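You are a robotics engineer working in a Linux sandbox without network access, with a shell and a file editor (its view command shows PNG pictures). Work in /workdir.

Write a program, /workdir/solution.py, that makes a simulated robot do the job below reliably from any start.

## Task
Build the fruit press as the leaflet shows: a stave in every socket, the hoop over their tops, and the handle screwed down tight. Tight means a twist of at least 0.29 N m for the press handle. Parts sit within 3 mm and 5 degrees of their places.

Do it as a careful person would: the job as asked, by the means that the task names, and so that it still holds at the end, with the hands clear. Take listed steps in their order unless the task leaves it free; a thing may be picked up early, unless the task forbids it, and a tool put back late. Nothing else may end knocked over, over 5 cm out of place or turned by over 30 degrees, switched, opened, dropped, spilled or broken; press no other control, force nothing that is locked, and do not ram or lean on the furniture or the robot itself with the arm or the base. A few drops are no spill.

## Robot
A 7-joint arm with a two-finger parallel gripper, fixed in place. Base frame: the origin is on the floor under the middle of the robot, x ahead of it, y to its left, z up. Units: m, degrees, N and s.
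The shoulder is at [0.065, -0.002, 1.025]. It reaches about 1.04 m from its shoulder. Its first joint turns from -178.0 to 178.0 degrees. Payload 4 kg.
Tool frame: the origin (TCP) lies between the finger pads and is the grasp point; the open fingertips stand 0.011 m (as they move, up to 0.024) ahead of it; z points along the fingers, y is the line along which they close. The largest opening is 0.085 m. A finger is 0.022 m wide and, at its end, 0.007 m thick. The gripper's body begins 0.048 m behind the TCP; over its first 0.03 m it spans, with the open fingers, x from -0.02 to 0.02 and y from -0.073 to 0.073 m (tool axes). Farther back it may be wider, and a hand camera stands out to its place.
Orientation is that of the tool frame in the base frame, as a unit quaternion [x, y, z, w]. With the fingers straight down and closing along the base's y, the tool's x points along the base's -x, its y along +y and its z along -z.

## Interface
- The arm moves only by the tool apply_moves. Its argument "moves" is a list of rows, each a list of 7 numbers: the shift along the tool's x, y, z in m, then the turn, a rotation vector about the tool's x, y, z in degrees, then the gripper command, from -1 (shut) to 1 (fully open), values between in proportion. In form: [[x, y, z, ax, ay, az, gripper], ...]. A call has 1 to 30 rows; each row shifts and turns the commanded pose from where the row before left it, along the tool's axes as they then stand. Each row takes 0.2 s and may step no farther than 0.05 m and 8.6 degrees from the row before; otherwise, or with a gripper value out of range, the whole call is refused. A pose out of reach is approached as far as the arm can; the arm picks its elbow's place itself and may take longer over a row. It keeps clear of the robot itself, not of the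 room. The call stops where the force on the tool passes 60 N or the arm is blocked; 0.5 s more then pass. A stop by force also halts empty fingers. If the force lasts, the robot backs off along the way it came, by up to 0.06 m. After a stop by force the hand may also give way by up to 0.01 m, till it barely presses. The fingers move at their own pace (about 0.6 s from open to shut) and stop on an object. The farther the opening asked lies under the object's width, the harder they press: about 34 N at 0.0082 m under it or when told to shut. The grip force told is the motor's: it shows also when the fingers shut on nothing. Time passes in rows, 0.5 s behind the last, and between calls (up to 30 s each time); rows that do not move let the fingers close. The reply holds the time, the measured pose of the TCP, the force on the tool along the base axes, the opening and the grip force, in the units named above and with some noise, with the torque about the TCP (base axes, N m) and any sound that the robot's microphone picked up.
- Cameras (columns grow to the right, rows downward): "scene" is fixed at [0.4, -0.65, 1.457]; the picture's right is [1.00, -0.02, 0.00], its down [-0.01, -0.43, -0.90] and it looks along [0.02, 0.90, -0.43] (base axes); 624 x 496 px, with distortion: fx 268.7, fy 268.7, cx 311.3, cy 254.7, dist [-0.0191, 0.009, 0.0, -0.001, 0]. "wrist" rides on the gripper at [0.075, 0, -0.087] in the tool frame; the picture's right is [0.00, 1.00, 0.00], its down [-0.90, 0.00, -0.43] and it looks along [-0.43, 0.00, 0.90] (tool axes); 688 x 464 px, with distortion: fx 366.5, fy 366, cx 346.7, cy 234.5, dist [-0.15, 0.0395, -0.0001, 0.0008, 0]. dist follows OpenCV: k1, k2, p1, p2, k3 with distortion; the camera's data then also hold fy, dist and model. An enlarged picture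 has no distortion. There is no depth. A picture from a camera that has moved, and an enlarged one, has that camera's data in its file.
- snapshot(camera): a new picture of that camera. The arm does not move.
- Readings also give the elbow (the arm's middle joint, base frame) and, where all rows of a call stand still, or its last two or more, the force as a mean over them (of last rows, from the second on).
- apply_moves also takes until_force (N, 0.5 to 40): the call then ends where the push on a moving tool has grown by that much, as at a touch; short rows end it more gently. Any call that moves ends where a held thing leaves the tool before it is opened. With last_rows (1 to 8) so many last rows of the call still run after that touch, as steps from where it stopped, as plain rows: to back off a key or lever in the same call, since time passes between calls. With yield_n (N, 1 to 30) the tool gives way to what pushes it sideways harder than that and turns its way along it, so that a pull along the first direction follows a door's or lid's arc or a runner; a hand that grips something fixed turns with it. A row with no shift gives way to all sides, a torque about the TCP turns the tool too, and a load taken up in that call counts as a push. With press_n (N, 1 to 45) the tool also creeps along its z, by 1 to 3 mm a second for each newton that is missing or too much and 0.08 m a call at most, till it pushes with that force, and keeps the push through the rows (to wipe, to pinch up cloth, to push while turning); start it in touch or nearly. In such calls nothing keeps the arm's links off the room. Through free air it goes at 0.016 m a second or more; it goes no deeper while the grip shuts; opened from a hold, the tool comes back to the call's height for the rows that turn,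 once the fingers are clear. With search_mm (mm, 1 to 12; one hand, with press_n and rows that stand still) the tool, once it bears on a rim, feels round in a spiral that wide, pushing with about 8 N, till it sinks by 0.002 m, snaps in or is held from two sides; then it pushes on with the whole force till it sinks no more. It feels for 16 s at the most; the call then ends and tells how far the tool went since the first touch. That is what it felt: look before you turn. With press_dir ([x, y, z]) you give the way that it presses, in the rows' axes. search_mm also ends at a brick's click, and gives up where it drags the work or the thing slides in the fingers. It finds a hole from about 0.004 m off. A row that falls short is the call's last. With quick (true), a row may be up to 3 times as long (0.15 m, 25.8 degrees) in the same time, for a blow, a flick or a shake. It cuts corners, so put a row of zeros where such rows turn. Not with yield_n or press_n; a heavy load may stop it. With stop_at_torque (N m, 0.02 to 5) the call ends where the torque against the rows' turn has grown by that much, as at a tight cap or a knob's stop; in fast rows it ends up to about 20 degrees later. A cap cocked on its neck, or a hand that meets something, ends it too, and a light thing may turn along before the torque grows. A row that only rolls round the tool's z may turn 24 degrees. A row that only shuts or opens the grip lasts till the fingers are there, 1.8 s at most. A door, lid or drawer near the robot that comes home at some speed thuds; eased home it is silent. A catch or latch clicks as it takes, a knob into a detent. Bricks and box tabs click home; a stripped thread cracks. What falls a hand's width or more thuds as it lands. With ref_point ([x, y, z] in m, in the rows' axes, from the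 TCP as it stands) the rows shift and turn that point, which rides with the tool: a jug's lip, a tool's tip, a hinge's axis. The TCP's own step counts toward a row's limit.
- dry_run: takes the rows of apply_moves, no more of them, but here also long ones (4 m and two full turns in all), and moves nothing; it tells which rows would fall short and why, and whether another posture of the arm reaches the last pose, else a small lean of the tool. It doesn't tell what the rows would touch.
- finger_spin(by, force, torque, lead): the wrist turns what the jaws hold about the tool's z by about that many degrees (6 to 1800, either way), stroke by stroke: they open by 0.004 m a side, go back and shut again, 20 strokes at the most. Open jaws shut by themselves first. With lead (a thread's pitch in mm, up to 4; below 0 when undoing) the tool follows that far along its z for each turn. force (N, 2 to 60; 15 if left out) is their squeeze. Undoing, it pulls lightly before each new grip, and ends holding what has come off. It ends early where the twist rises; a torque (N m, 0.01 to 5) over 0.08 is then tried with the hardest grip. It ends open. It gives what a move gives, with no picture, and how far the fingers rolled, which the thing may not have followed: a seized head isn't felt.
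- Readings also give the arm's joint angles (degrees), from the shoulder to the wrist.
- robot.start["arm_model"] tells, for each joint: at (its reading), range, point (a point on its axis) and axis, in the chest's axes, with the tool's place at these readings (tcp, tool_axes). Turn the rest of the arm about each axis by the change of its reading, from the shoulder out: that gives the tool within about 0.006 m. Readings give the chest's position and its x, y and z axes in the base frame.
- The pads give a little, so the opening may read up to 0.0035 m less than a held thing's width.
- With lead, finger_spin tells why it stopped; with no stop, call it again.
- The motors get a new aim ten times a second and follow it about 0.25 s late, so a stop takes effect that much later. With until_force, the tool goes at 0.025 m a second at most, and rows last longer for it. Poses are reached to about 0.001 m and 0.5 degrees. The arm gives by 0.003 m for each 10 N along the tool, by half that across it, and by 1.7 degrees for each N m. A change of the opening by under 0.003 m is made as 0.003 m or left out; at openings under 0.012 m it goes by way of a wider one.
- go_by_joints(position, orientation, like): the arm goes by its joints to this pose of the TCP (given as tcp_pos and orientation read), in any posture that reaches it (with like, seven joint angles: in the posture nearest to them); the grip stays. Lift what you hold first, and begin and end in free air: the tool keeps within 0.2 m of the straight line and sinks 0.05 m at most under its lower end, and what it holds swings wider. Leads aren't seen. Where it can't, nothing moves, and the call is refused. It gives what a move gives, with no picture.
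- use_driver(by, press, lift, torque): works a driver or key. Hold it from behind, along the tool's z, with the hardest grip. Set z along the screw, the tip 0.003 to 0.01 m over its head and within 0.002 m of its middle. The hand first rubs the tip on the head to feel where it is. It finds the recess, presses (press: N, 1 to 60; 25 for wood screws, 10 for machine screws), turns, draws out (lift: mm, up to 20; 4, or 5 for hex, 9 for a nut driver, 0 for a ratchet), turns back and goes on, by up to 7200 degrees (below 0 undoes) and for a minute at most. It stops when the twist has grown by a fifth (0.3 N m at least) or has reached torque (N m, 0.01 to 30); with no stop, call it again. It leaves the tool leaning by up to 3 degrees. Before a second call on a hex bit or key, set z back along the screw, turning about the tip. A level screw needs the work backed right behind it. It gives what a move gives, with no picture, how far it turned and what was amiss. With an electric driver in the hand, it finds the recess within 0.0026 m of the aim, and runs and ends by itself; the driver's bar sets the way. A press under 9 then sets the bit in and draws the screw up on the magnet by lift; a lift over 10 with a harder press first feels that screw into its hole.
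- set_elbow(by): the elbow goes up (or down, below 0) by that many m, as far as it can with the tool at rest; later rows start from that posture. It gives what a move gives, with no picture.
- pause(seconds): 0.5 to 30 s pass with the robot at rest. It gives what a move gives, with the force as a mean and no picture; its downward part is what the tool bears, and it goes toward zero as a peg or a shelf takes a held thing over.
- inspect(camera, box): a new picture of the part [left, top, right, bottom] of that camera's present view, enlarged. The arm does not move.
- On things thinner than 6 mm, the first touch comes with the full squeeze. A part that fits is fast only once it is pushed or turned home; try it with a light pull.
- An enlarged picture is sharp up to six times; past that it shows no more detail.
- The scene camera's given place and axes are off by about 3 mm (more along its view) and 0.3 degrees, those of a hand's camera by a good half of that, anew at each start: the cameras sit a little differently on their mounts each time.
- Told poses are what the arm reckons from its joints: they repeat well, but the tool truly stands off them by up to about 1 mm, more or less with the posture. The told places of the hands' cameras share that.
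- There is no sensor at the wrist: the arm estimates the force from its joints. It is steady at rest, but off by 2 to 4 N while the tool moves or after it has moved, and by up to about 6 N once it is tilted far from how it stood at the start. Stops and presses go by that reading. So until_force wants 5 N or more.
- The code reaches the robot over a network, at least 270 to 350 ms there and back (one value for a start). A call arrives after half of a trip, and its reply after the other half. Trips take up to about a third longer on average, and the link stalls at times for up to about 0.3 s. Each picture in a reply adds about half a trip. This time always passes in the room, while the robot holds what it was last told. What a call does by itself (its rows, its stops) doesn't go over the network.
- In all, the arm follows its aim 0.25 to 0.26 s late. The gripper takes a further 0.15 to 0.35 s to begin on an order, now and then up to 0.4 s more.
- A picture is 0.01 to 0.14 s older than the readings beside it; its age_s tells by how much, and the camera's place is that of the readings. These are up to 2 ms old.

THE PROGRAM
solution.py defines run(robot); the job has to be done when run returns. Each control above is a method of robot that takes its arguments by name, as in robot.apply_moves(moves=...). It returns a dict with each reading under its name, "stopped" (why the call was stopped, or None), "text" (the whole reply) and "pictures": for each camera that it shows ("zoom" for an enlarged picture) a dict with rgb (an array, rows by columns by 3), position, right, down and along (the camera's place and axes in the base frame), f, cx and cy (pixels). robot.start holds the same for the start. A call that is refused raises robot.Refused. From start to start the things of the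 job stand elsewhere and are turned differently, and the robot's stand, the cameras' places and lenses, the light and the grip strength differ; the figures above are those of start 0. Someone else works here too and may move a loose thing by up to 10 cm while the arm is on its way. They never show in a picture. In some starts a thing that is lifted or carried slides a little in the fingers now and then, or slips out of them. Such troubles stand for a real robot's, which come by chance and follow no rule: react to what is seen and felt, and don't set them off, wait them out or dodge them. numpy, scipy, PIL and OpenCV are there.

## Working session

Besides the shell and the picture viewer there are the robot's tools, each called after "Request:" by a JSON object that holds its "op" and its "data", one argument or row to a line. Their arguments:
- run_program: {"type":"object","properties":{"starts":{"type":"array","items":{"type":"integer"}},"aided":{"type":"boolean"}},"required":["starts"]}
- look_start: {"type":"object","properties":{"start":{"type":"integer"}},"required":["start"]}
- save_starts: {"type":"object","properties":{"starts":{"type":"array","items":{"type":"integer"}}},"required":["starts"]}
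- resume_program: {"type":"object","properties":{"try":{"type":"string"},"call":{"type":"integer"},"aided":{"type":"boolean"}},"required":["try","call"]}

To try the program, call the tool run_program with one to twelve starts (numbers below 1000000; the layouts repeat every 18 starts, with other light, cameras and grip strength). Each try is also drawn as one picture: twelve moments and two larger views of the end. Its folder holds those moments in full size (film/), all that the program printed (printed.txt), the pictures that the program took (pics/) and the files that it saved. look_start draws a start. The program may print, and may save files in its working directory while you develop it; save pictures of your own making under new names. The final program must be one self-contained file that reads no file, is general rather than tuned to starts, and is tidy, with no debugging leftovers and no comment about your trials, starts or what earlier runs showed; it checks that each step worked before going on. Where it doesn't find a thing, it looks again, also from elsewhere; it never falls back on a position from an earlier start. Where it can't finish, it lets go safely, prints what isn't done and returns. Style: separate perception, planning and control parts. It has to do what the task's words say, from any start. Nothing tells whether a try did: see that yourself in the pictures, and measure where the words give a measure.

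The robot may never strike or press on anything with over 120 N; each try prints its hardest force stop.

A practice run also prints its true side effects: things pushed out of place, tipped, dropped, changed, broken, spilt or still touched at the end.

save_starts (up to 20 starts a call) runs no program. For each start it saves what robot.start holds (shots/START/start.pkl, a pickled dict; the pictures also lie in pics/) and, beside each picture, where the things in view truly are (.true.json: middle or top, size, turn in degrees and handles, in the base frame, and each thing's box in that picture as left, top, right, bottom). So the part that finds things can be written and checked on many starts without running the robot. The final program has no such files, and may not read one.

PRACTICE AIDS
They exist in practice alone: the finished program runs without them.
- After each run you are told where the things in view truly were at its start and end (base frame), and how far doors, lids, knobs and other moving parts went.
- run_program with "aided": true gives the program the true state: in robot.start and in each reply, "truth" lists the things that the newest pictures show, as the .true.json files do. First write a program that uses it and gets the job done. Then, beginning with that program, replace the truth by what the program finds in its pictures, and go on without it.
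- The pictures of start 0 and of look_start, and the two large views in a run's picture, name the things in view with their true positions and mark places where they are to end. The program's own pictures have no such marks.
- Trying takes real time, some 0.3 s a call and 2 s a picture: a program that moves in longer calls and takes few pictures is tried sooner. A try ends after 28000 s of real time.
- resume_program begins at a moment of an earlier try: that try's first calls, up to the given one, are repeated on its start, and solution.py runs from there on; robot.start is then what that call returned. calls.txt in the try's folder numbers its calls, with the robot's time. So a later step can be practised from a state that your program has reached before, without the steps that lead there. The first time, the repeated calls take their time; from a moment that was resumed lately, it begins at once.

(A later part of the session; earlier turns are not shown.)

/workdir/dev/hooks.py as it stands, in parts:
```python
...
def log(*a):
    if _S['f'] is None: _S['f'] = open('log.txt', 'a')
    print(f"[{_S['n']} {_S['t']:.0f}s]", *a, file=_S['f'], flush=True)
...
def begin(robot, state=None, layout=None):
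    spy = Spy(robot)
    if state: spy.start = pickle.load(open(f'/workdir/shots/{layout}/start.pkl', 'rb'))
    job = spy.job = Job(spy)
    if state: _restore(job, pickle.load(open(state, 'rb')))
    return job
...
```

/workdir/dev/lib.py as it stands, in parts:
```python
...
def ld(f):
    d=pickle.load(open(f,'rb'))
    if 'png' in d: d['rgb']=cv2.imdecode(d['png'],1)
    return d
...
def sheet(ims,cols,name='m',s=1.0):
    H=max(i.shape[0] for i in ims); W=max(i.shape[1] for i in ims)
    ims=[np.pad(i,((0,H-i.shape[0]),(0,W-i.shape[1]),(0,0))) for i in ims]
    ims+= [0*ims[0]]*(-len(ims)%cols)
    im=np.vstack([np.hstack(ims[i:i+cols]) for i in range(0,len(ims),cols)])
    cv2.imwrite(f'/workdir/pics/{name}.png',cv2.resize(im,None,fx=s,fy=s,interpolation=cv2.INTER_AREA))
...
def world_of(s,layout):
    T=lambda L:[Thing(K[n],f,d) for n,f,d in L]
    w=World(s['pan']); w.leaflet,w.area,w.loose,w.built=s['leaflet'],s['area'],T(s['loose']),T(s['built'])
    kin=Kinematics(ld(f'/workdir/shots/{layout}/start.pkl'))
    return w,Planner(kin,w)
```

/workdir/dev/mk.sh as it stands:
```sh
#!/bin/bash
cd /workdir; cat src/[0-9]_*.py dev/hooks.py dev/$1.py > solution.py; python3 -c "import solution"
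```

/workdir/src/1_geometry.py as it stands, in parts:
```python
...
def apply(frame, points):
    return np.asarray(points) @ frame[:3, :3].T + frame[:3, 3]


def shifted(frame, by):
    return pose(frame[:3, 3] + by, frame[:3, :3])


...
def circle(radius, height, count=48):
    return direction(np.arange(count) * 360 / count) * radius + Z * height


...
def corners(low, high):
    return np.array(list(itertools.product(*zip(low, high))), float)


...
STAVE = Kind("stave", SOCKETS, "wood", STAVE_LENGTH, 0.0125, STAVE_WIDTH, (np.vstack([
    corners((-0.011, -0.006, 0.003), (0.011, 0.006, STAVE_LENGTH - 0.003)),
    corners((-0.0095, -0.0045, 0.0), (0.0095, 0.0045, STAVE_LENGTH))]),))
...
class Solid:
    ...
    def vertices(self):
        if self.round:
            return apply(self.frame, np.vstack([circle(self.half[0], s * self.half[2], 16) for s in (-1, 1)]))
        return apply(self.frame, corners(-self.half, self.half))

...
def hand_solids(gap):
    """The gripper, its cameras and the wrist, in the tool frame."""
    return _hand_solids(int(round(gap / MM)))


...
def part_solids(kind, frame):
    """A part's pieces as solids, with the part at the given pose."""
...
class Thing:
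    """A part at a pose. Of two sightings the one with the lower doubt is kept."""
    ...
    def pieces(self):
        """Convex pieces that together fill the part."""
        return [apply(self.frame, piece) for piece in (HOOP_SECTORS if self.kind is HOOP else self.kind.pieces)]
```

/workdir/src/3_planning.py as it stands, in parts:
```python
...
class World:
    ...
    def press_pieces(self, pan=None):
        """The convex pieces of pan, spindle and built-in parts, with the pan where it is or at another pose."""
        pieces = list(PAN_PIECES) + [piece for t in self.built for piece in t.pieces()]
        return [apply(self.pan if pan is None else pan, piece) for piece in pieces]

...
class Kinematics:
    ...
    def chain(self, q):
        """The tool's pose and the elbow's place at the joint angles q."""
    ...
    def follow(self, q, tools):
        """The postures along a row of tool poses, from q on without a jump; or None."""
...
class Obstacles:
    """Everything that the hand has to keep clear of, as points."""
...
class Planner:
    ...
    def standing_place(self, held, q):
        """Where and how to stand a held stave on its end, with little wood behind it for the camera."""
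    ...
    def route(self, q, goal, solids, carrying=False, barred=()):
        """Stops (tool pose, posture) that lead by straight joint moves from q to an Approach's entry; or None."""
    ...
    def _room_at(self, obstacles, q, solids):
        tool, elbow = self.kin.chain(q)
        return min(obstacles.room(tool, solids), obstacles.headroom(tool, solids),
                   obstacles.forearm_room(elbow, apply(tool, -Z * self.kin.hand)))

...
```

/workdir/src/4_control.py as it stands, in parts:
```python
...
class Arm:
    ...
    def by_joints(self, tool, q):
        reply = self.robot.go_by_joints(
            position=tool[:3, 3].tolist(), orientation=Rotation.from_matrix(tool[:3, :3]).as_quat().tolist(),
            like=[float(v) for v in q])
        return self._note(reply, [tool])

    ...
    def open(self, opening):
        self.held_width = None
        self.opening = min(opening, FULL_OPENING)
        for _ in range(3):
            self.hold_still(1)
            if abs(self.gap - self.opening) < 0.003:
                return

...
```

```bash
cd /workdir; grep -h wall runs/017_*/log.txt; head -30 /tmp/top.txt; for s in 0 1 2 3; do echo == $s; grep -v -E "MARK|stopped in row" runs/017_start$s/log.txt | cut -c1-200 | head -60; done
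```

```text
[0 0s] wall 16:22:42
[5 0s] END wall 16:22:46 cpu 0.777460238
[0 0s] wall 16:22:41
[111 260s] END wall 16:26:36 cpu 15.901771153
[0 0s] wall 16:22:42
[95 213s] END wall 16:26:10 cpu 12.23335701
[0 0s] wall 16:22:42
[117 259s] END wall 16:27:44 cpu 44.042530696
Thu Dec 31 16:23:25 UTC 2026
top - 16:23:25 up  3:39,  0 users,  load average: 0.26, 0.07, 0.02
Tasks: 91 total, 1 running, 90 sleep, 0 d-sleep, 0 stopped, 0 zombie
%Cpu(s):  0.0 us,  2.5 sy,  0.0 ni, 97.5 id,  0.0 wa,  0.0 hi,  0.0 si,  0.0 st 
MiB Mem :   3984.7 total,   3370.1 free,    498.4 used,    335.6 buff/cache     
MiB Swap:      0.0 total,      0.0 free,      0.0 used.   3486.4 avail Mem 

  PID USER      PR  NI    VIRT    RES    SHR S  %CPU  %MEM     TIME+ COMMAND
 3320 agent     20   0  487772 110176  55092 S   5.0   2.7   0:03.62 python3.13
    1 root      10 -10   69296  16488   9992 S   0.0   0.4   0:26.35 process_a+
    2 root      20   0       0      0      0 S   0.0   0.0   0:00.00 kthreadd
    3 root      20   0       0      0      0 S   0.0   0.0   0:00.00 pool_work+
    4 root       0 -20       0      0      0 I   0.0   0.0   0:00.00 kworker/R+
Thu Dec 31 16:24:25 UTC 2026
top - 16:24:26 up  3:40,  0 users,  load average: 0.16, 0.07, 0.02
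Tasks: 92 total, 2 running, 90 sleep, 0 d-sleep, 0 stopped, 0 zombie
%Cpu(s): 47.6 us,  2.4 sy,  0.0 ni, 47.6 id,  0.0 wa,  0.0 hi,  0.0 si,  2.4 st 
MiB Mem :   3984.7 total,   3444.7 free,    502.5 used,    257.1 buff/cache     
MiB Swap:      0.0 total,      0.0 free,      0.0 used.   3482.2 avail Mem 

  PID USER      PR  NI    VIRT    RES    SHR S  %CPU  %MEM     TIME+ COMMAND
 3320 agent     20   0  530696 149072  55156 R  94.2   3.7   0:08.28 python3.13
    1 root      10 -10   69264  16460   9992 S   0.0   0.4   0:26.59 process_a+
    2 root      20   0       0      0      0 S   0.0   0.0   0:00.00 kthreadd
    3 root      20   0       0      0      0 S   0.0   0.0   0:00.00 pool_work+
    4 root       0 -20       0      0      0 I   0.0   0.0   0:00.00 kworker/R+
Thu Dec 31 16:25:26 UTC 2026
top - 16:25:26 up  3:41,  0 users,  load average: 0.10, 0.07, 0.02
Tasks: 90 total, 1 running, 89 sleep, 0 d-sleep, 0 stopped, 0 zombie
%Cpu(s):  0.0 us,  0.0 sy,  0.0 ni,100.0 id,  0.0 wa,  0.0 hi,  0.0 si,  0.0 st 
== 0
[0 0s] wall 16:22:42
[1 0s] SETBACK study_pan no pose within reach is clear
[2 0s] SETBACK study_pan no pose within reach is clear
[3 0s] SETBACK study_pan no pose within reach is clear
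[4 0s] SETBACK study_pan no pose within reach is clear
[5 0s] SETBACK study_pan no pose within reach is clear
[5 0s] GAVE UP no pose within reach is clear
[5 0s] END wall 16:22:46 cpu 0.777460238
== 1
[0 0s] wall 16:22:41
[17 27s] mount [-0.15  0.08  0.38  0.16  0.04  0.01] pan [534.  331.1 740.9] yaw 42.7 lean 0.0 leaflet [647.3 503.2 740.9] yaw 33.8 lean 0.0 white [0.97 1.02 1.01]
[17 27s]   view [534.  331.2 741.1] yaw 42.7 lean 0.0
[17 27s]   view [533.9 331.  740.7] yaw 42.8 lean 0.0
[17 27s]   view [533.9 330.9 740.9] yaw 42.7 lean 0.0
[17 27s]   view [534.1 331.1 740.9] yaw 42.8 lean 0.0
[27 55s] loose [('stave', [0.458, 0.499]), ('stave', [0.133, 0.659]), ('stave', [0.287, 0.63]), ('stave', [0.364, 0.645]), ('stave', [0.253, 0.714]), ('stave', [0.369, 0.57]), ('stave', [0.155, 0.507]
[27 55s] take plate [704. 228. 756.] tilt 50 q [ -2.  67.   0.  58. -55.  70. 119.] cost 2.1
[30 68s]   seen [0. 0. 0.] 0.0 0.0
[32 72s] SETBACK thread_on the plate is not where it was
[32 72s] take plate [643. 260. 756.] tilt 50 q [  4.  78.   0.  31. -44.  96. 121.] cost 2.2
[34 78s]   seen [ 0.49 -0.24  0.  ] 0.0 0.96
[38 86s]    ! go_by_joints stopped: the held thing left the tool; the commanded pose is now the measured one
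[38 86s] SETBACK thread_on the part slipped out of the fingers
[41 91s] take plate [657. 231. 756.] tilt 50 q [ -1.  61.   0.  72. -58.  65. 126.] cost 1.8
[44 97s]   seen [ 0.84 -0.27  0.  ] -0.0 0.95
[49 108s] bring plate q [ 10.  44.   0.  69. -49.  84. 116.] cost 0.7
[50 108s]   hold [0.26 0.02 0.8 ] [0.08 0.14 0.1 ] 0.82
[50 108s]   pan [0. 0. 0.] 0.0 0.0 0
[50 108s]   wood 0 0
[53 115s]   pan [-0.43  0.11 -0.  ] -0.09 0.99 317
[55 120s] bring plate q [ 10.  44.   0.  69. -49.  84. 116.] cost 0.5
[56 120s]   hold [-0.13  0.04 -0.06] [0.09 0.24 0.11] 0.82
[56 120s]   pan [0. 0. 0.] 0.0 0.0 0
[58 133s]   down [ 0.3  0.2 -0.7] yaw 0.0 lean 0.4 [-0.2  1.9  4.3]
[60 136s] take block [622.  78. 759.] tilt 50 q [-17.  58.   0.  75. -50.  74. 133.] cost 1.5
[63 141s]   seen [0.4  0.08 0.  ] -0.0 1.0
[68 153s] bring block q [ 11.  47.   0.  64. -47.  89. 117.] cost 0.8
[69 153s]   hold [ 0.05 -0.03  0.77] [0.   0.23 0.  ] 0.97
[69 153s]   pan [-0.23 -0.12  0.  ] 0.06 0.97 94
[69 153s]   wood 3571 1.0
[71 163s]   down [-0.3 -0.3 -0.6] yaw -0.1 lean 0.2 [0.  1.  4.3]
[73 166s] take block [600. 143. 759.] tilt 30 q [  0.  56.   0.  64. -26.  77. 130.] cost 0.9
[76 170s]   seen [ 0.04 -0.07  0.  ] -0.0 0.98
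[81 182s] bring block q [ 21.  49.   0.  45. -27.  99. 116.] cost 1.5
[82 182s]   hold [ 0.67 -0.08 -0.06] [ 0.08 -0.57  0.04] 0.92
[82 182s]   pan [-0.32 -0.35 -0.  ] -0.08 0.99 157
[84 191s]   down [ 0.2 -0.4  0.3] yaw 0.1 lean 0.3 [1.2 2.7 5.3]
[86 194s] take block [ 763. -102.  759.] tilt 0 q [ -8.  71.   0.  23.  -0.  86. 128.] cost 0.8
[89 199s]   seen [-0.27  0.86  0.  ] -0.0 0.95
[94 211s] bring block q [ 35.  39.   0.  58.  -0.  83. 127.] cost 0.7
[95 211s]   hold [ 0.28 -0.1   0.07] [0.17 0.6  0.01] 0.93
[95 211s]   pan [-0.37  0.   -0.  ] -0.1 1.0 280
[96 218s]   down [ 0.1 -0.5  0.1] yaw 0.0 lean 0.4 [-1.3  0.2  5. ]
[98 221s] take stave [461. 498. 752.] tilt 40 q [ 63.  43.   0. 109. -74. -22.  46.] cost 1.2
[102 231s]   seen [ 1.23 -1.04  0.  ] 0.4 0.46
[104 238s] SETBACK set_stave the stave is not where it was
[104 238s] take stave [458. 499. 747.] tilt 40 q [ 63.  44.   0. 109. -71. -22.  42.] cost 1.0
[107 248s]   seen [0.96 0.84 0.  ] 0.1 0.92
[111 260s] refused it found no way there; nothing moved
[111 260s] refused it found no way there; nothing moved
[111 260s] refused it found no way there; nothing moved
[111 260s] refused it found no way there; nothing moved
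[111 260s] SETBACK set_stave no clear way was found
[111 260s] refused it found no way there; nothing moved
[111 260s] refused it found no way there; nothing moved
[111 260s] refused it found no way there; nothing moved
[111 260s] refused it found no way there; nothing moved
[111 260s] SETBACK set_stave no clear way was found
[111 260s] refused it found no way there; nothing moved
== 2
[0 0s] wall 16:22:42
[17 29s] mount [ 0.84 -0.32 -1.1   0.07  0.05  0.02] pan [591.4  14.7 737.6] yaw 2.5 lean 0.0 leaflet [743.8  49.3 737.6] yaw 5.4 lean 0.0 white [1.04 1.   0.96]
[17 29s]   view [591.7  14.6 737.7] yaw 2.5 lean 0.0
[17 29s]   view [591.4  14.9 737.9] yaw 2.5 lean 0.0
[17 29s]   view [591.3  14.9 737.5] yaw 2.4 lean 0.0
[17 29s]   view [591.3  14.5 737.3] yaw 2.5 lean 0.0
[27 52s] loose [('stave', [0.611, 0.167]), ('stave', [0.521, 0.521]), ('stave', [0.596, 0.444]), ('stave', [0.615, 0.384]), ('stave', [0.652, 0.325]), ('stave', [0.433, 0.401]), ('stave', [0.633, 0.32
[27 52s] take plate [ 495. -181.  753.] tilt 50 q [  -5.   68.    0.   56.   26.   99. -151.] cost 2.2
[30 60s]   seen [-1.01 -0.28  0.  ] 0.0 0.93
[35 71s] bring plate q [  27.   44.    0.   70.   45.   91. -123.] cost 0.8
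[36 71s]   hold [1.07 0.42 1.11] [-0.02 -0.09 -0.06] 0.93
[36 71s]   pan [0. 0. 0.] 0.0 0.0 0
[36 71s]   wood 0 0
[39 75s]   pan [ 0.46 -1.23 -0.  ] 0.0 0.99 314
[41 78s] bring plate q [  27.   44.    0.   69.   45.   92. -123.] cost 0.3
[42 78s]   hold [0.49 0.04 0.26] [ 0.05 -0.56  0.04] 0.95
[42 78s]   pan [0. 0. 0.] 0.0 0.0 0
[44 90s]   down [-0.3  0.6  0.4] yaw -0.0 lean 0.2 [0.7 0.4 2.9]
[46 94s] take block [ 504. -379.  756.] tilt 50 q [ -16.   59.    0.   74.   51.   72. -131.] cost 1.8
[50 102s]   seen [0.58 0.68 0.  ] 0.0 1.0
[55 114s] bring block q [  25.   47.    0.   63.   43.   97. -124.] cost 0.9
[56 114s]   hold [-0.72  0.26  0.66] [-0.01  0.69 -0.01] 0.97
[56 114s]   pan [-0.1  -2.15 -0.  ] -0.11 0.97 94
[56 114s]   wood 2986 1.0
[58 124s]   down [-0.6 -0.  -0.5] yaw -0.1 lean 0.2 [-0.3  1.2  2.9]
[60 126s] take block [ 362. -244.  756.] tilt 30 q [ -17.   37.    0.  108.   33.   55. -142.] cost 1.7
[64 134s]   seen [1.86 1.22 0.  ] 0.0 1.0
[69 148s] bring block q [ 13.  18.   0. 102.  31.  42. -63.] cost 1.7
[70 148s]   hold [-0.64  0.29 -0.18] [-0.02 -0.72 -0.01] 0.96
[70 148s]   pan [ 0.77 -0.25 -0.  ] 0.03 0.99 159
[72 157s]   down [-0.3 -0.  -0.5] yaw -0.1 lean 0.3 [ 0.  -0.3  2.7]
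[74 160s] take block [ 398. -355.  756.] tilt 0 q [-46.  38.   0.  95.  -0.  47. -74.] cost 0.8
[78 167s]   seen [1.27 1.43 0.  ] -0.0 0.97
[83 179s] bring block q [  2.  32.   0.  71.  -0.  77. -54.] cost 0.6
[84 179s]   hold [-0.35  0.33  0.72] [0.   0.81 0.  ] 0.93
[84 179s]   pan [-0.15  0.58 -0.  ] -0.05 1.0 281
[85 185s]   down [-0.6 -0.  -0.2] yaw -0.2 lean 0.2 [ 0.  -1.3  3.5]
[87 188s] take stave [580. 227. 744.] tilt 40 q [ 34.  40.   0. 125. -41. -27.  16.] cost 1.0
[91 199s]   seen [1.69 0.14 0.  ] -0.0 0.91
[95 213s] refused it found no way there; nothing moved
[95 213s] refused it found no way there; nothing moved
[95 213s] refused it found no way there; nothing moved
[95 213s] refused it found no way there; nothing moved
[95 213s] SETBACK set_stave no clear way was found
[95 213s] refused it found no way there; nothing moved
[95 213s] refused it found no way there; nothing moved
[95 213s] refused it found no way there; nothing moved
[95 213s] refused it found no way there; nothing moved
[95 213s] SETBACK set_stave no clear way was found
[95 213s] refused it found no way there; nothing moved
[95 213s] refused it found no way there; nothing moved
[95 213s] refused it found no way there; nothing moved
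[95 213s] refused it found no way there; nothing moved
[95 213s] SETBACK set_stave no clear way was found
[95 213s] refused it found no way there; nothing moved
[95 213s] refused it found no way there; nothing moved
[95 213s] refused it found no way there; nothing moved
[95 213s] refused it found no way there; nothing moved
[95 213s] SETBACK set_stave no clear way was found
[95 213s] refused it found no way there; nothing moved
== 3
[0 0s] wall 16:22:42
[17 26s] mount [ 0.57  0.99  0.54 -0.12  0.04  0.01] pan [643.5  10.7 738.9] yaw 1.8 lean 0.0 leaflet [821.9  36.2 738.9] yaw 5.0 lean 0.0 white [1.01 1.01 0.98]
[17 26s]   view [643.3  10.7 738.8] yaw 1.8 lean 0.0
[17 26s]   view [643.6  10.6 738.9] yaw 1.8 lean 0.0
[17 26s]   view [643.4  10.9 739. ] yaw 1.8 lean 0.0
[17 26s]   view [643.4  10.6 738.8] yaw 1.8 lean 0.0
[27 51s] loose [('stave', [0.651, 0.401]), ('stave', [0.675, 0.46]), ('stave', [0.478, 0.404]), ('stave', [0.464, 0.475]), ('stave', [0.687, 0.165]), ('stave', [0.638, 0.345]), ('stave', [0.641, 0.296
[27 51s] take plate [ 586. -183.  754.] tilt 50 q [-42.  64.   0.  64. -43.  83. 135.] cost 2.1
[30 63s]   seen [-0.28 -0.19  0.  ] 0.0 0.98
[35 74s] bring plate q [-22.  50.   0.  56. -46.  95. 116.] cost 0.6
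[36 74s]   hold [-0.16 -0.07  0.45] [ 0.02 -0.04  0.02] 0.86
[36 74s]   pan [0. 0. 0.] 0.0 0.0 0
[36 74s]   wood 0 0
[39 79s]   pan [-0.    0.31 -0.  ] -0.06 0.99 315
[41 83s] bring plate q [-22.  50.   0.  56. -46.  95. 116.] cost 0.4
[42 83s]   hold [0.07 0.01 0.09] [ 0.02 -0.15  0.02] 0.84
[42 83s]   pan [0. 0. 0.] 0.0 0.0 0
[44 96s]   down [-0.2 -0.2 -0.7] yaw 0.0 lean 0.2 [ 1.2 -0.4  1.3]
[46 99s] take block [ 438. -234.  757.] tilt 50 q [-52.  61.   0.  68. -28.  94. 151.] cost 1.9
[49 103s]   seen [ 0.08 -0.15  0.  ] -0.0 0.96
[54 114s] bring block q [-22.  53.   0.  52. -45.  98. 117.] cost 0.7
[55 114s]   hold [ 0.46 -0.04  1.56] [0.06 0.23 0.07] 0.9
[55 114s]   pan [-0.13  0.41  0.  ] -0.07 0.98 88
[55 114s]   wood 4191 1.0
[57 124s]   down [ 0.   0.3 -0.5] yaw -0.1 lean 0.2 [1.8 1.5 4.3]
[59 128s] take block [ 431. -149.  757.] tilt 30 q [-40.  41.   0.  98. -25.  63. 146.] cost 1.6
[62 132s]   seen [ 0.35 -0.1   0.  ] 0.0 1.0
[67 146s] bring block q [ -9.  24.   0.  92. -28.  44.  58.] cost 1.7
[68 146s]   hold [-1.3   0.03  0.11] [ 0.  -0.2  0. ] 0.89
[68 146s]   pan [ 0.74  0.1  -0.  ] -0.06 1.0 156
[70 155s]   down [0.3 0.3 0.1] yaw 0.1 lean 0.2 [ 1.5 -0.7  5.4]
[72 158s] take block [ 469. -395.  757.] tilt 0 q [-44.  46.   0.  77.  -0.  57.  74.] cost 0.5
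[75 162s]   seen [-0.79 -0.67  0.  ] -0.0 0.94
[80 175s] bring block q [ 1. 40.  0. 56. -0. 83. 60.] cost 0.6
[81 175s]   hold [-0.47  0.11  1.02] [0.02 0.8  0.  ] 0.97
[81 175s]   pan [ 0.    0.05 -0.  ] 0.01 1.0 279
[82 181s]   down [-1.  -0.8 -0.4] yaw -0.1 lean 0.3 [ 1.3 -0.6  2.8]
[84 184s] take stave [491. 175. 745.] tilt 35 q [  8.  59.   0.  65. -19.  86. 152.] cost 0.8
[88 195s]   seen [-0.51 -0.69  0.  ] 0.2 0.94
[93 210s] put [502.  120.3 738.9] yaw -165.0 lean 0.0 q [46. 53.  0. 88. 45. 80. 33.] cost 1.3
[94 210s]   hold [-0.64  0.12  0.79] [-0.18  0.43  0.22] 0.97
[95 214s]   down [-0.6  0.2  0.4] yaw -0.0 lean 0.2 [ 0.4 -2.9  2.3]
[97 216s] take stave [502. 120. 801.] tilt 0 q [15. 27.  0. 95. -0. 58. -0.] cost 0.5
[101 222s]   seen [0.19 1.27 0.  ] -0.0 1.0
[104 229s] socket 9
[106 234s] bring stave q [-7. 46.  0. 55.  0. 79. 24.] cost 1.6
[107 234s]   hold [ 0.55 -0.1   0.06] [-0.01  0.05 -0.02] 0.96
[107 234s]   pan [-0.12 -0.25 -0.  ] 0.02 0.95 242
[108 239s]   down [-0.3 -0.5 -0.2] yaw -0.0 lean 0.1 [-0.4 -0.2  6.8]
[110 242s] take stave [640. 244. 745.] tilt 40 q [ 37.  44.   0. 108. -82. -26.  46.] cost 1.1
[114 252s]   seen [ 1.17 -1.77  0.  ] 0.1 0.97
[117 259s] refused it found no way there; nothing moved
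[117 259s] refused it found no way there; nothing moved
[117 259s] refused it found no way there; nothing moved
[117 259s] SETBACK set_stave no clear way was found
[117 259s] refused it found no way there; nothing moved
[117 259s] refused it found no way there; nothing moved
[117 259s] refused it found no way there; nothing moved
[117 259s] SETBACK set_stave no clear way was found
[117 259s] refused it found no way there; nothing moved
```

```bash
cd /workdir; sed -n '28,41p' runs/017_start1/trace.txt | cut -c1-250; tail -3 runs/017_start1/trace.txt | cut -c1-250;  tail -2 runs/017_start2/trace.txt | cut -c1-250; tail -2 runs/017_start3/trace.txt | cut -c1-250; tail -18 runs/017_start1/calls.txt | cut -c1-400 | head -7; tail -3 runs/017_start3/calls.txt | cut -c1-400
```

```text
28 57.6 apply_moves {'moves': (1, [0.0, 0.0, 0.0, 0.0, 0.0, 0.0], 0.36)} -> [0.6883, 0.1209, 1.102] [-0.1, -0.4, -1.5] [0.14, -0.02, 0.14] 0.0584 0.1 [21.0, 32.6, 0.8, 57.6, 21.1, 72.9, -53.8]
29 67.5 go_by_joints {} -> [0.7042, 0.2186, 0.8139] [-2.0, 1.8, 0.8] [-0.22, -0.31, -0.11] 0.0584 0.0 [-2.7, 66.5, -2.4, 58.5, -52.6, 68.3, 118.0]
30 67.5 snapshot {'camera': 'wrist'} ->
31 72.3 go_by_joints {} -> [0.6919, 0.1838, 1.0702] [-0.2, 0.7, 0.2] [-0.2, -0.01, -0.2] 0.0584 0.1 [9.1, 46.7, 0.5, 33.6, -15.7, 92.6, 64.5]
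32 72.3 snapshot {'camera': 'wrist'} ->
33 77.6 go_by_joints {} -> [0.6478, 0.2512, 0.8137] [-0.9, 0.8, 2.1] [-0.38, -0.35, 0.06] 0.0579 0.0 [2.8, 77.9, -3.7, 31.0, -40.3, 96.0, 120.7]
34 77.6 snapshot {'camera': 'wrist'} ->
35 80.9 apply_moves {'moves': (8, [-26.4, 0.3, 21.6, 0.0, 0.0, 0.0], 0.36), 'until_force': 10} -> [0.6481, 0.2512, 0.7791] [-0.3, 0.8, 3.4] [-0.25, -0.3, 0.09] 0.0579 0.0 [2.8, 81.2, -3.9, 29.9, -39.9, 94.4, 122.2]
36 83.0 apply_moves {'moves': (1, [0.0, 0.0, 0.0, 0.0, 0.0, 0.0], -1.0)} -> [0.6485, 0.2516, 0.7798] [-0.3, 1.9, 2.1] [-0.21, -0.33, 0.09] 0.0387 28.6 [2.7, 80.5, -3.9, 31.3, -40.0, 93.4, 122.6]
37 84.5 apply_moves {'moves': (2, [30.6, 0.0, -25.7, 0.0, 0.0, 0.0], -1.0)} -> [0.648, 0.2514, 0.8192] [0.2, 1.6, -0.1] [-0.32, -0.07, 0.27] 0.0381 26.4 [2.5, 77.1, -4.5, 32.0, -39.7, 95.4, 120.4]
38 86.5 go_by_joints {} -> [0.6186, 0.2562, 0.8833] [-0.6, 0.7, 4.6] [-0.12, -0.26, -0.07] 0.0173 2.9 [3.8, 68.9, -3.2, 38.7, -40.2, 98.3, 122.9]
39 88.2 apply_moves {'moves': (1, [0.0, 0.0, 0.0, 0.0, 0.0, 0.0], 0.18)} -> [0.6183, 0.2538, 0.8785] [-0.4, 0.8, 2.3] [-0.16, -0.15, -0.02] 0.0504 0.1 [3.8, 69.0, -3.0, 39.1, -39.9, 97.9, 122.9]
40 91.2 go_by_joints {} -> [0.6253, 0.2199, 1.0849] [0.2, 0.6, -0.9] [-0.08, 0.17, 0.0] 0.0504 0.1 [13.4, 44.3, 2.8, 35.5, -19.4, 100.8, 90.0]
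41 91.2 snapshot {'camera': 'wrist'} ->
109 252.5 apply_moves {'moves': (1, [0.0, 0.0, 0.0, 0.0, 0.0, 0.0], -1.0)} -> [0.4314, 0.4847, 0.7689] [-0.6, 1.8, 0.4] [-0.13, 0.09, -0.22] 0.0221 28.9 [61.0, 49.7, -2.8, 108.8, -60.8, -26.5, 32.0]
110 254.0 apply_moves {'moves': (2, [25.7, 0.0, -30.6, 0.0, 0.0, 0.0], -1.0)} -> [0.4311, 0.486, 0.8086] [-0.3, -0.1, -0.7] [0.13, -0.23, 0.0] 0.0221 29.4 [64.1, 44.3, 1.6, 108.8, -70.0, -21.5, 40.6]
111 260.1 go_by_joints {} -> [0.4321, 0.4855, 1.0287] [-0.8, 0.4, -2.0] [0.2, -0.2, 0.1] 0.0221 28.4 [59.8, 22.5, -4.5, 95.9, -136.5, -34.9, 114.8]
94 205.0 apply_moves {'moves': (2, [25.7, 0.0, -30.6, 0.0, 0.0, 0.0], -1.0)} -> [0.5512, 0.2235, 0.8052] [1.9, 0.2, -2.2] [0.2, -0.02, 0.06] 0.022 26.4 [35.0, 40.3, 1.2, 124.5, -39.2, -26.8, 13.7]
95 212.6 go_by_joints {} -> [0.5507, 0.2221, 1.0256] [0.5, 0.9, -1.8] [0.12, -0.21, -0.06] 0.022 26.6 [35.5, 12.5, 1.9, 110.8, 41.2, 25.7, -60.0]
116 257.5 apply_moves {'moves': (1, [0.0, 0.0, 0.0, 0.0, 0.0, 0.0], -1.0)} -> [0.6094, 0.2453, 0.7662] [0.3, -0.7, 0.5] [0.17, 0.1, -0.11] 0.0221 42.1 [36.9, 50.1, 0.1, 108.1, -70.3, -27.4, 32.9]
117 258.7 apply_moves {'moves': (2, [25.7, 0.0, -30.6, 0.0, 0.0, 0.0], -1.0)} -> [0.6091, 0.2463, 0.8061] [-1.1, -1.2, -0.9] [0.27, -0.2, -0.11] 0.0221 42.0 [37.8, 44.8, 1.3, 108.0, -80.8, -25.3, 44.0]
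94 211.0 s go_by_joints
95 211.4 s snapshot
96 217.6 s apply_moves
97 219.1 s apply_moves
98 220.8 s apply_moves
99 222.9 s apply_moves
100 225.3 s go_by_joints
115 255.9 s apply_moves
116 257.5 s apply_moves
117 258.7 s apply_moves
```

View /workdir/runs/017_start1/film.png

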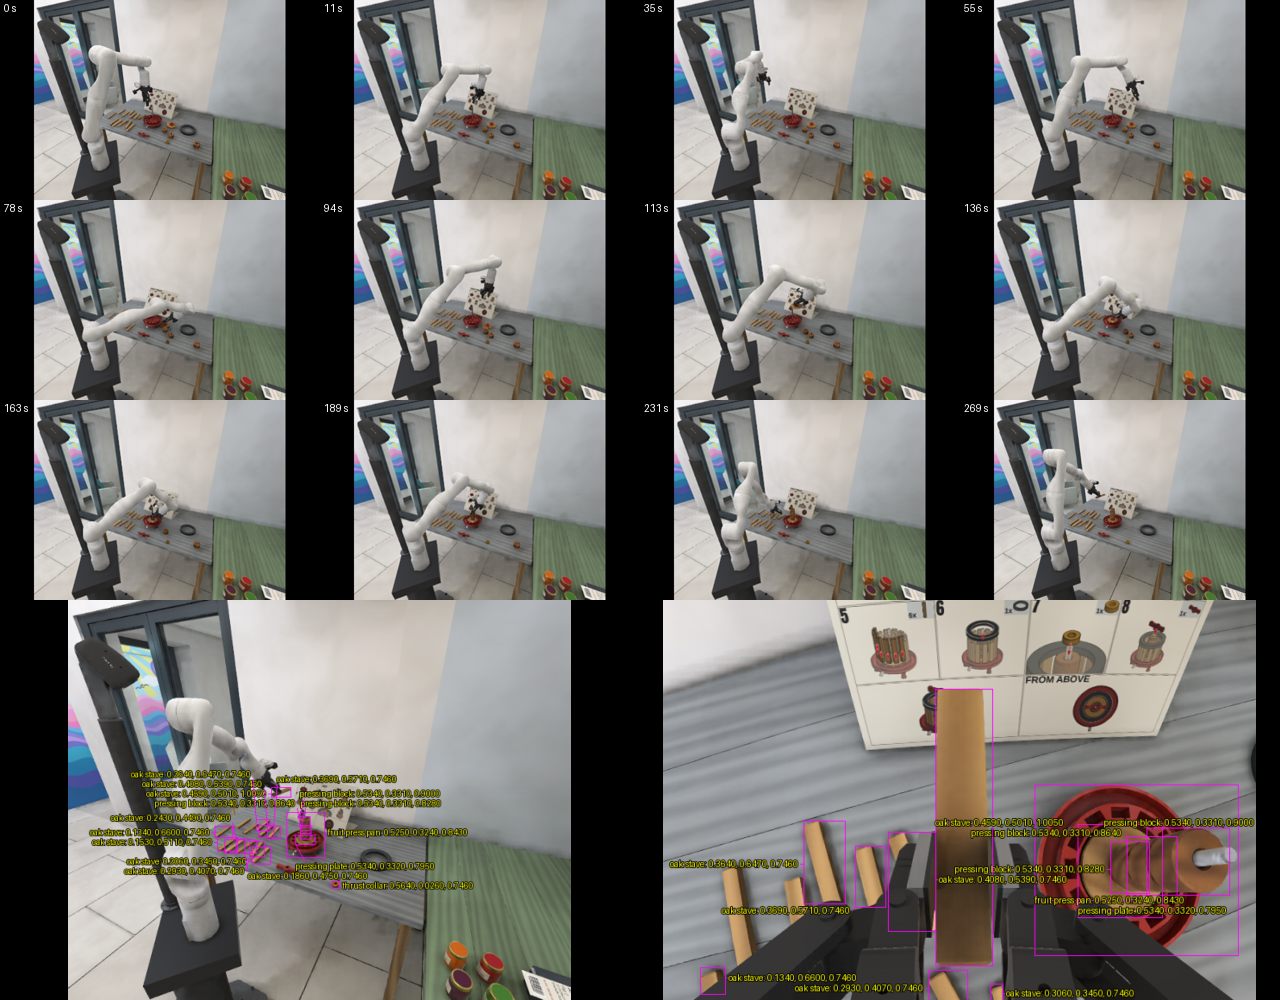

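```bash
cd /workdir; cat > dev/t.py <<'EOF'
exec(open('/workdir/dev/lib.py').read())
for s in (1,2,3):
    f=sorted(glob.glob(f'runs/017_start{s}/state_setback*.pkl'),key=lambda f:int(f.split('setback')[1][:-4]))[-1]
    st=ld(f); w,pl=world_of(st,s); held=Thing(STAVE,st['held'][0][1]); q=st['q']
    plan=pl.standing_place(held,q)
    print(s,'q',q,'->',plan.q,plan.entry[:3,3],plan.entry[:3,2])
    sol=hand_solids(0.022)+part_solids(STAVE,held.frame); ob=Obstacles(w)
    stops=pl.route(q,plan,sol,True); a=q
    for t,b in stops:
        P=np.array([pl.kin.chain(a+(b-a)*u)[0][:3,3] for u in np.linspace(0,1,21)])
        L=P[0]+np.outer(np.linspace(0,1,21),P[-1]-P[0])
        print('  leg',b,'dev',np.linalg.norm(P-L,axis=1).max().round(3),'sink',(L[:,2].min()-P[:,2].min()).round(3),'room',np.array([pl._room_at(ob,a+(b-a)*u,sol) for u in np.linspace(0,1,11)])*1000)
        a=b
print(ld('shots/1/start.pkl')['arm_model'])
EOF
python3 dev/t.py; grep -h -E "put|refused" runs/011_start4/log.txt | cut -c1-160
```

```text
1 q [  59.8   22.5   -4.5   95.9 -136.5  -34.9  114.8] -> [  1.    47.23   0.    96.09 -84.09  41.34 -50.85] [0.67 0.21 0.86] [ 0.38  0.66 -0.64]
  leg [  1.    47.23   0.    96.09 -84.09  41.34 -50.85] dev 0.115 sink 0.0 room [40.   40.   40.   40.   40.   36.14 40.   40.   40.   40.   25.  ]
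2 q [ 35.5  12.5   1.9 110.8  41.2  25.7 -60. ] -> [ 53.6   39.88   0.   118.48  53.35  61.03  22.74] [0.41 0.1  0.86] [ 0.38 -0.66 -0.64]
  leg [ 53.6   39.88   0.   118.48  53.35  61.03  22.74] dev 0.049 sink 0.0 room [40.   40.   40.   40.   40.   40.   40.   30.69 27.54 23.14 25.  ]
3 q [ 37.8  44.8   1.3 108.  -80.8 -25.3  44. ] -> [44.64 50.    0.   89.41 43.36 75.99 35.69] [0.5  0.14 0.86] [ 0.2  -0.74 -0.64]
  leg [40.8  28.02  0.   85.92 -8.89 56.65 27.79] dev 0.143 sink 0.0 room [39.77 40.   40.   40.   40.   40.   40.   40.   40.   40.   40.  ]
  leg [44.64 46.01  0.   88.52 42.64 79.56 39.09] dev 0.046 sink 0.012 room [40.   40.   40.   40.   40.   40.   39.35 40.   40.   40.   40.  ]
  leg [44.64 50.    0.   89.41 43.36 75.99 35.69] dev 0.0 sink 0.0 room [40.   40.   40.   40.   40.   40.   40.   37.04 33.03 29.02 25.  ]
{'at': [-5.3, 19.15, -43.47, 84.38, 13.22, 81.68, 141.54], 'range': [[-175.0, 175.0], [-126.0, 126.0], [-175.0, 175.0], [2.0, 145.0], [-175.0, 175.0], [-117.0, 117.0], [-175.0, 175.0]], 'point': [[0.06, 0.0, -0.1284], [0.0595, -0.0054, 0.0], [0.1276, -0.0181, 0.1987], [0.1927, -0.0195, 0.3989], [0.3504, 0.1139, 0.3702], [0.4323, 0.1792, 0.3549], [0.4323, 0.1793, 0.1875]], 'axis': [[0.0, 0.0, 1.0], [0.0924, 0.9957, 0.0], [-0.3267, 0.0303, -0.9446], [-0.5801, 0.7826, 0.2257], [-0.7745, -0.6158, 0.1445], [-0.6224, 0.7827, -0.0006], [-0.0005, 0.0004, 1.0]], 'slides': [False, False, False, False, False, False, False], 'tcp': [0.4324, 0.1793, 0.0454], 'tool_axes': [[-1.0, -0.0006, -0.0005], [-0.0006, 1.0, -0.0004], [0.0005, -0.0004, -1.0]]}
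[9 886s] put [682.5 233.4 745.6] yaw -113.2 lean 90.0 q [ 21.  61.   0.  53.  -0.  66. 135.] cost 0.5
[20 922s] put [595.  228.1 739.6] yaw 60.0 lean 0.0 q [ 51.  48.   0. 102.  78.  56.  37.] cost 1.1
```

```bash
cd /workdir; grep -c refused runs/0{08,09,10,11,12,13,14}_start4/log.txt; grep -h " put " runs/0{08,09,10}_start4/log.txt | cut -c1-140; grep loose runs/017_start2/log.txt; sed -n '92,100p' runs/017_start2/calls.txt; ls runs/017_start2/state*; cat > dev/t.py <<'EOF'
exec(open('/workdir/dev/lib.py').read())
ims=[]
for s in (1,2,3):
    f=sorted(glob.glob(f'runs/017_start{s}/state_setback*.pkl'),key=lambda f:int(f.split('setback')[1][:-4]))[-1]
    st=ld(f); w,pl=world_of(st,s); held=Thing(STAVE,st['held'][0][1]); q=st['q']
    plan=pl.standing_place(held,q)
    ims.append(plot(w,[(plan.entry,0.022)],[Thing(STAVE,plan.entry@held.frame)]))
sheet(ims,3)
EOF
cat >> dev/lib.py <<'EOF'
def plot(w,hands=(),extra=(),size=500):
    c=w.pan[:2,3]; k=size/1.3; im=np.full((size,size,3),255,np.uint8)
    px=lambda P:np.round(np.stack([size/2-(P[...,1]-c[1])*k,size*0.4-(P[...,0]-c[0])*k],-1)).astype(np.int32)
    def poly(P,col,fill=False):
        h=cv2.convexHull(px(P)); cv2.fillPoly(im,[h],col) if fill else cv2.polylines(im,[h],True,col,1)
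    if w.area is not None: poly(w.area[:,0],(200,200,200))
    for P in w.press_pieces(): poly(P,(0,0,200))
    for t in w.loose:
        for P in t.pieces(): poly(P,(40,110,160),True)
    if w.leaflet is not None: poly(apply(w.leaflet,corners((0,-.21,0),(.17,.21,0))),(0,160,0))
    for tool,gap in hands:
        for sd in hand_solids(gap): poly(apply(tool,sd.vertices()),(80,80,80))
    for t in extra:
        for P in t.pieces(): poly(P,(255,0,0),True)
    cv2.circle(im,tuple(int(v) for v in px(np.array([0.06,0]))),12,(0,0,0),1)
    return im
EOF
python3 dev/t.py
```

```text
runs/008_start4/log.txt:0
runs/009_start4/log.txt:0
runs/010_start4/log.txt:0
runs/011_start4/log.txt:0
runs/012_start4/log.txt:0
runs/013_start4/log.txt:0
runs/014_start4/log.txt:0
[27 52s] loose [('stave', [0.611, 0.167]), ('stave', [0.521, 0.521]), ('stave', [0.596, 0.444]), ('stave', [0.615, 0.384]), ('stave', [0.652, 0.325]), ('stave', [0.433, 0.401]), ('stave', [0.633, 0.32]), ('stave', [0.446, 0.352]), ('stave', [0.58, 0.276]), ('stave', [0.403, 0.299]), ('stave', [0.58, 0.227]), ('stave', [0.437, 0.235]), ('stave', [0.422, 0.18]), ('block', [0.365, -0.243]), ('collar', [0.467, -0.287]), ('handle', [0.385, -0.021]), ('plate', [0.495, -0.181]), ('block', [0.398, -0.355]), ('block', [0.505, -0.378]), ('hoop', [0.647, -0.439])]
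92 202.1 s apply_moves
93 203.7 s apply_moves
94 205.0 s apply_moves
95 212.6 s go_by_joints
runs/017_start2/state_00.pkl
runs/017_start2/state_01.pkl
runs/017_start2/state_02.pkl
runs/017_start2/state_03.pkl
runs/017_start2/state_04.pkl
runs/017_start2/state_setback95.pkl
```

View /workdir/pics/m.png

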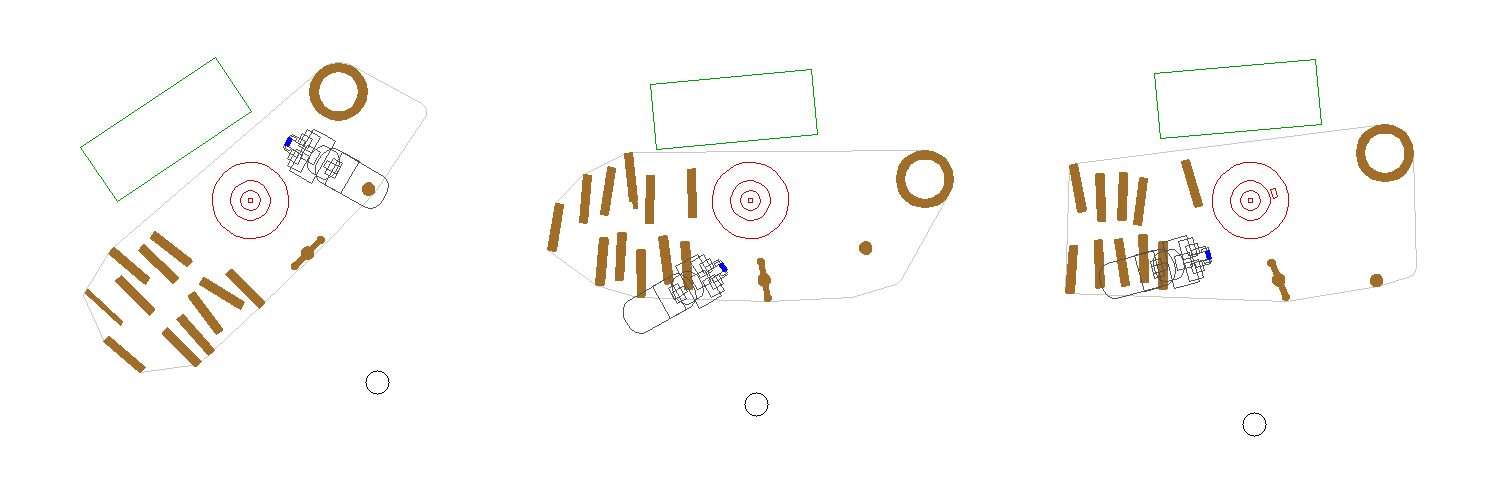

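```bash
cd /workdir; cat > dev/x2.py <<'EOF'
LIMIT=99
def run(robot):
    job=begin(robot,'/workdir/runs/017_start2/state_setback95.pkl',2)
    arm=job.arm; kin=job.kin
    plan=job.planner.standing_place(job.held,arm.q)
    q0=arm.q; t0=arm.aim
    def go(name,t,q):
        try:
            arm.by_joints(t,q); log(name,'OK',arm.q,q,arm.tool[:3,3]); return True
        except robot.Refused as e: log(name,'refused',e,q,t[:3,3]); return False
    for up in (0,0.01,0.02,0.04,0.06,0.1,0.15):
        t=shifted(plan.entry,Z*up)
        if go(f'up {up}',t,kin.follow(plan.q,[t])[0]): break
    else:
        for s in (0.9,0.8,0.7,0.6,0.5,0.4,0.3,0.2,0.1):
            q=q0+(plan.q-q0)*s
            if go(f'share {s}',kin.chain(q)[0],q): break
    go('goal',plan.entry,plan.q)
    go('back',t0,q0)
    go('goal',plan.entry,plan.q)
EOF
dev/mk.sh x2
```

```text
(no output)
```

Request:
{"op": "resume_program", "data": {
  "try": "017_start2",
  "call": 95
}}

```text
start 2: the program ran to its end; ended at 225 s after 11 calls; force stops 0; side effects: fp stave7 is still touched; picture: runs/018_start2/film.png
truly, at the start (base frame, m): fruit press pan middle [0.581, 0.014, 0.843], turned -88.0 degrees; pressing plate middle [0.495, -0.181, 0.755], turned 37.0 degrees; pressing block middle [0.505, -0.378, 0.758], turned 158.0 degrees; pressing block middle [0.398, -0.355, 0.758], turned -87.0 degrees; pressing block middle [0.365, -0.242, 0.758], turned -136.0 degrees; thrust collar middle [0.467, -0.286, 0.746], turned -100.0 degrees; oak stave middle [0.424, 0.181, 0.746], turned -86.0 degrees; oak stave middle [0.439, 0.235, 0.746], turned -82.0 degrees; oak stave middle [0.404, 0.301, 0.746], turned -90.0 degrees; oak stave middle [0.448, 0.354, 0.746], turned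 -93.0 degrees; oak stave middle [0.435, 0.402, 0.746], turned -95.0 degrees; oak stave middle [0.523, 0.523, 0.746], turned -100.0 degrees; oak stave middle [0.612, 0.167, 0.746], turned -89.0 degrees; oak stave middle [0.582, 0.228, 0.746], turned -83.0 degrees; oak stave middle [0.582, 0.276, 0.746], turned -92.0 degrees; oak stave middle [0.653, 0.326, 0.746], turned -84.0 degrees
truly, at the end (base frame, m): fruit press pan middle [0.581, 0.014, 0.843], turned -88.0 degrees; pressing plate middle [0.593, 0.015, 0.795], turned 94.0 degrees; pressing block middle [0.593, 0.016, 0.828], turned -176.0 degrees; pressing block middle [0.593, 0.014, 0.9], turned -19.0 degrees; pressing block middle [0.592, 0.014, 0.864], turned -30.0 degrees; thrust collar middle [0.467, -0.286, 0.746], turned -100.0 degrees; oak stave middle [0.424, 0.181, 0.746], turned -86.0 degrees; oak stave middle [0.439, 0.235, 0.746], turned -82.0 degrees; oak stave middle [0.404, 0.301, 0.746], turned -90.0 degrees; oak stave middle [0.448, 0.354, 0.746], turned -93.0 degrees; oak stave middle [0.435, 0.402, 0.746], turned -95.0 degrees; oak stave middle [0.523, 0.523, 0.746], turned -100.0 degrees; oak stave middle [0.612, 0.167, 0.746], turned -89.0 degrees; oak stave middle [0.419, 0.086, 0.824], turned 30.0 degrees; oak stave middle [0.582, 0.276, 0.746], turned -92.0 degrees; oak stave middle [0.653, 0.326, 0.746], turned -84.0 degrees
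```

```bash
cd /workdir; cat runs/018*/log.txt; grep -h -E "take stave.*tilt [1-9]|put" runs/009_start4/log.txt runs/010_start4/log.txt | cut -c1-150 | head -30
```

```text
[0 0s] up 0 refused it found no way there; nothing moved [ 53.6   39.88   0.   118.48  53.35  61.03  22.74] [0.41 0.1  0.86]
[0 0s] up 0.01 refused it found no way there; nothing moved [ 53.6   38.45   0.   118.31  52.65  62.    24.2 ] [0.41 0.1  0.87]
[0 0s] up 0.02 refused it found no way there; nothing moved [ 53.6   37.04   0.   118.09  51.98  62.99  25.66] [0.41 0.1  0.88]
[0 0s] up 0.04 refused it found no way there; nothing moved [ 53.6   34.29   0.   117.49  50.7   65.09  28.57] [0.41 0.1  0.9 ]
[0 0s] up 0.06 refused it found no way there; nothing moved [ 53.6   31.64   0.   116.71  49.54  67.29  31.45] [0.41 0.1  0.92]
[0 0s] up 0.1 refused it found no way there; nothing moved [ 53.6   26.7    0.   114.59  47.57  71.97  37.1 ] [0.41 0.1  0.96]
[0 0s] up 0.15 refused it found no way there; nothing moved [ 53.6   21.32   0.   110.94  45.82  78.17  43.9 ] [0.41 0.1  1.01]
[1 222s] share 0.9 OK [ 51.1  37.2  -0.4 117.6  52.5  57.8  14.2] [ 51.79  37.15   0.19 117.72  52.13  57.5   14.47] [0.42 0.12 0.86]
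[2 224s] goal OK [ 53.5  39.9   0.3 118.5  53.4  60.7  23.1] [ 53.6   39.88   0.   118.48  53.35  61.03  22.74] [0.41 0.1  0.86]
[2 224s] back refused it found no way there; nothing moved [ 35.5  12.5   1.9 110.8  41.2  25.7 -60. ] [0.55 0.22 1.03]
[3 225s] goal OK [ 53.5  39.8   0.3 118.5  53.4  60.7  23.1] [ 53.6   39.88   0.   118.48  53.35  61.03  22.74] [0.41 0.1  0.86]
[0 0s] take stave [724.1 233.9 745.6] yaw -94.7 lean 90.0 tilt 35 q [  33.   45.    0.  102.   77.   21. -108.] cost 1.0
[28 235s] take stave [516.3 227.5 745.6] yaw -94.7 lean 90.0 tilt 35 q [ 20.  61.   0.  60. -14.  91. 159.] cost 1.3
[56 298s] take stave [533.5 279.7 745.6] yaw -93.1 lean 90.0 tilt 35 q [ 24.  67.   0.  47. -15.  98. 155.] cost 1.0
[60 309s] take stave [533.5 279.7 745.6] yaw -93.1 lean 90.0 tilt 35 q [ 24.  67.   0.  47. -15.  98. 155.] cost 0.5
[62 312s] take stave [533.5 279.7 745.6] yaw -93.1 lean 90.0 tilt 35 q [ 24.  67.   0.  47. -15.  98. 155.] cost 0.5
[88 365s] take stave [518.9 336.  745.6] yaw -94.0 lean 90.0 tilt 35 q [ 28.  69.   0.  42. -18.  99. 150.] cost 0.8
[92 374s] take stave [518.9 336.  745.6] yaw -94.0 lean 90.0 tilt 35 q [ 28.  69.   0.  42. -18.  99. 150.] cost 0.3
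[94 376s] take stave [518.9 336.  745.6] yaw -94.0 lean 90.0 tilt 35 q [ 28.  69.   0.  42. -18.  99. 150.] cost 0.3
[120 430s] take stave [689.1 291.2 745.6] yaw -93.6 lean 90.0 tilt 40 q [ 43.  46.   0. 104. -90. -28.  51.] cost 1.2
[148 498s] take stave [547.4 179.3 745.6] yaw -89.5 lean 90.0 tilt 35 q [ 39.  34.   0. 138. -48. -29.  11.] cost 1.5
[0 0s] take stave [547.4 179.3 745.6] yaw -89.5 lean 90.0 tilt 35 q [ 39.  34.   0. 138. -48. -29.  11.] cost 1.5
[31 558s] take stave [511.  398.6 745.6] yaw -90.4 lean 90.0 tilt 35 q [  66.   42.    0.  108.   69.   34. -126.] cost 1.0
[62 619s] take stave [664.5 457.8 745.6] yaw 90.9 lean 90.0 tilt 35 q [ 44.  64.   0.  54.  37.  41. -67.] cost 1.1
[93 680s] take stave [571.5 389.9 745.6] yaw 100.1 lean 90.0 tilt 30 q [ 43.  49.   0.  86.  41.  25. -68.] cost 1.5
[124 737s] take stave [678.8 344.8 745.6] yaw -92.8 lean 90.0 tilt 35 q [  46.   47.    0.   95.   65.   28. -105.] cost 1.1
[155 804s] take stave [475.6 488.2 745.6] yaw 108.9 lean 90.0 tilt 30 q [ 56.  49.   0.  86.  42.  27. -73.] cost 1.1
```

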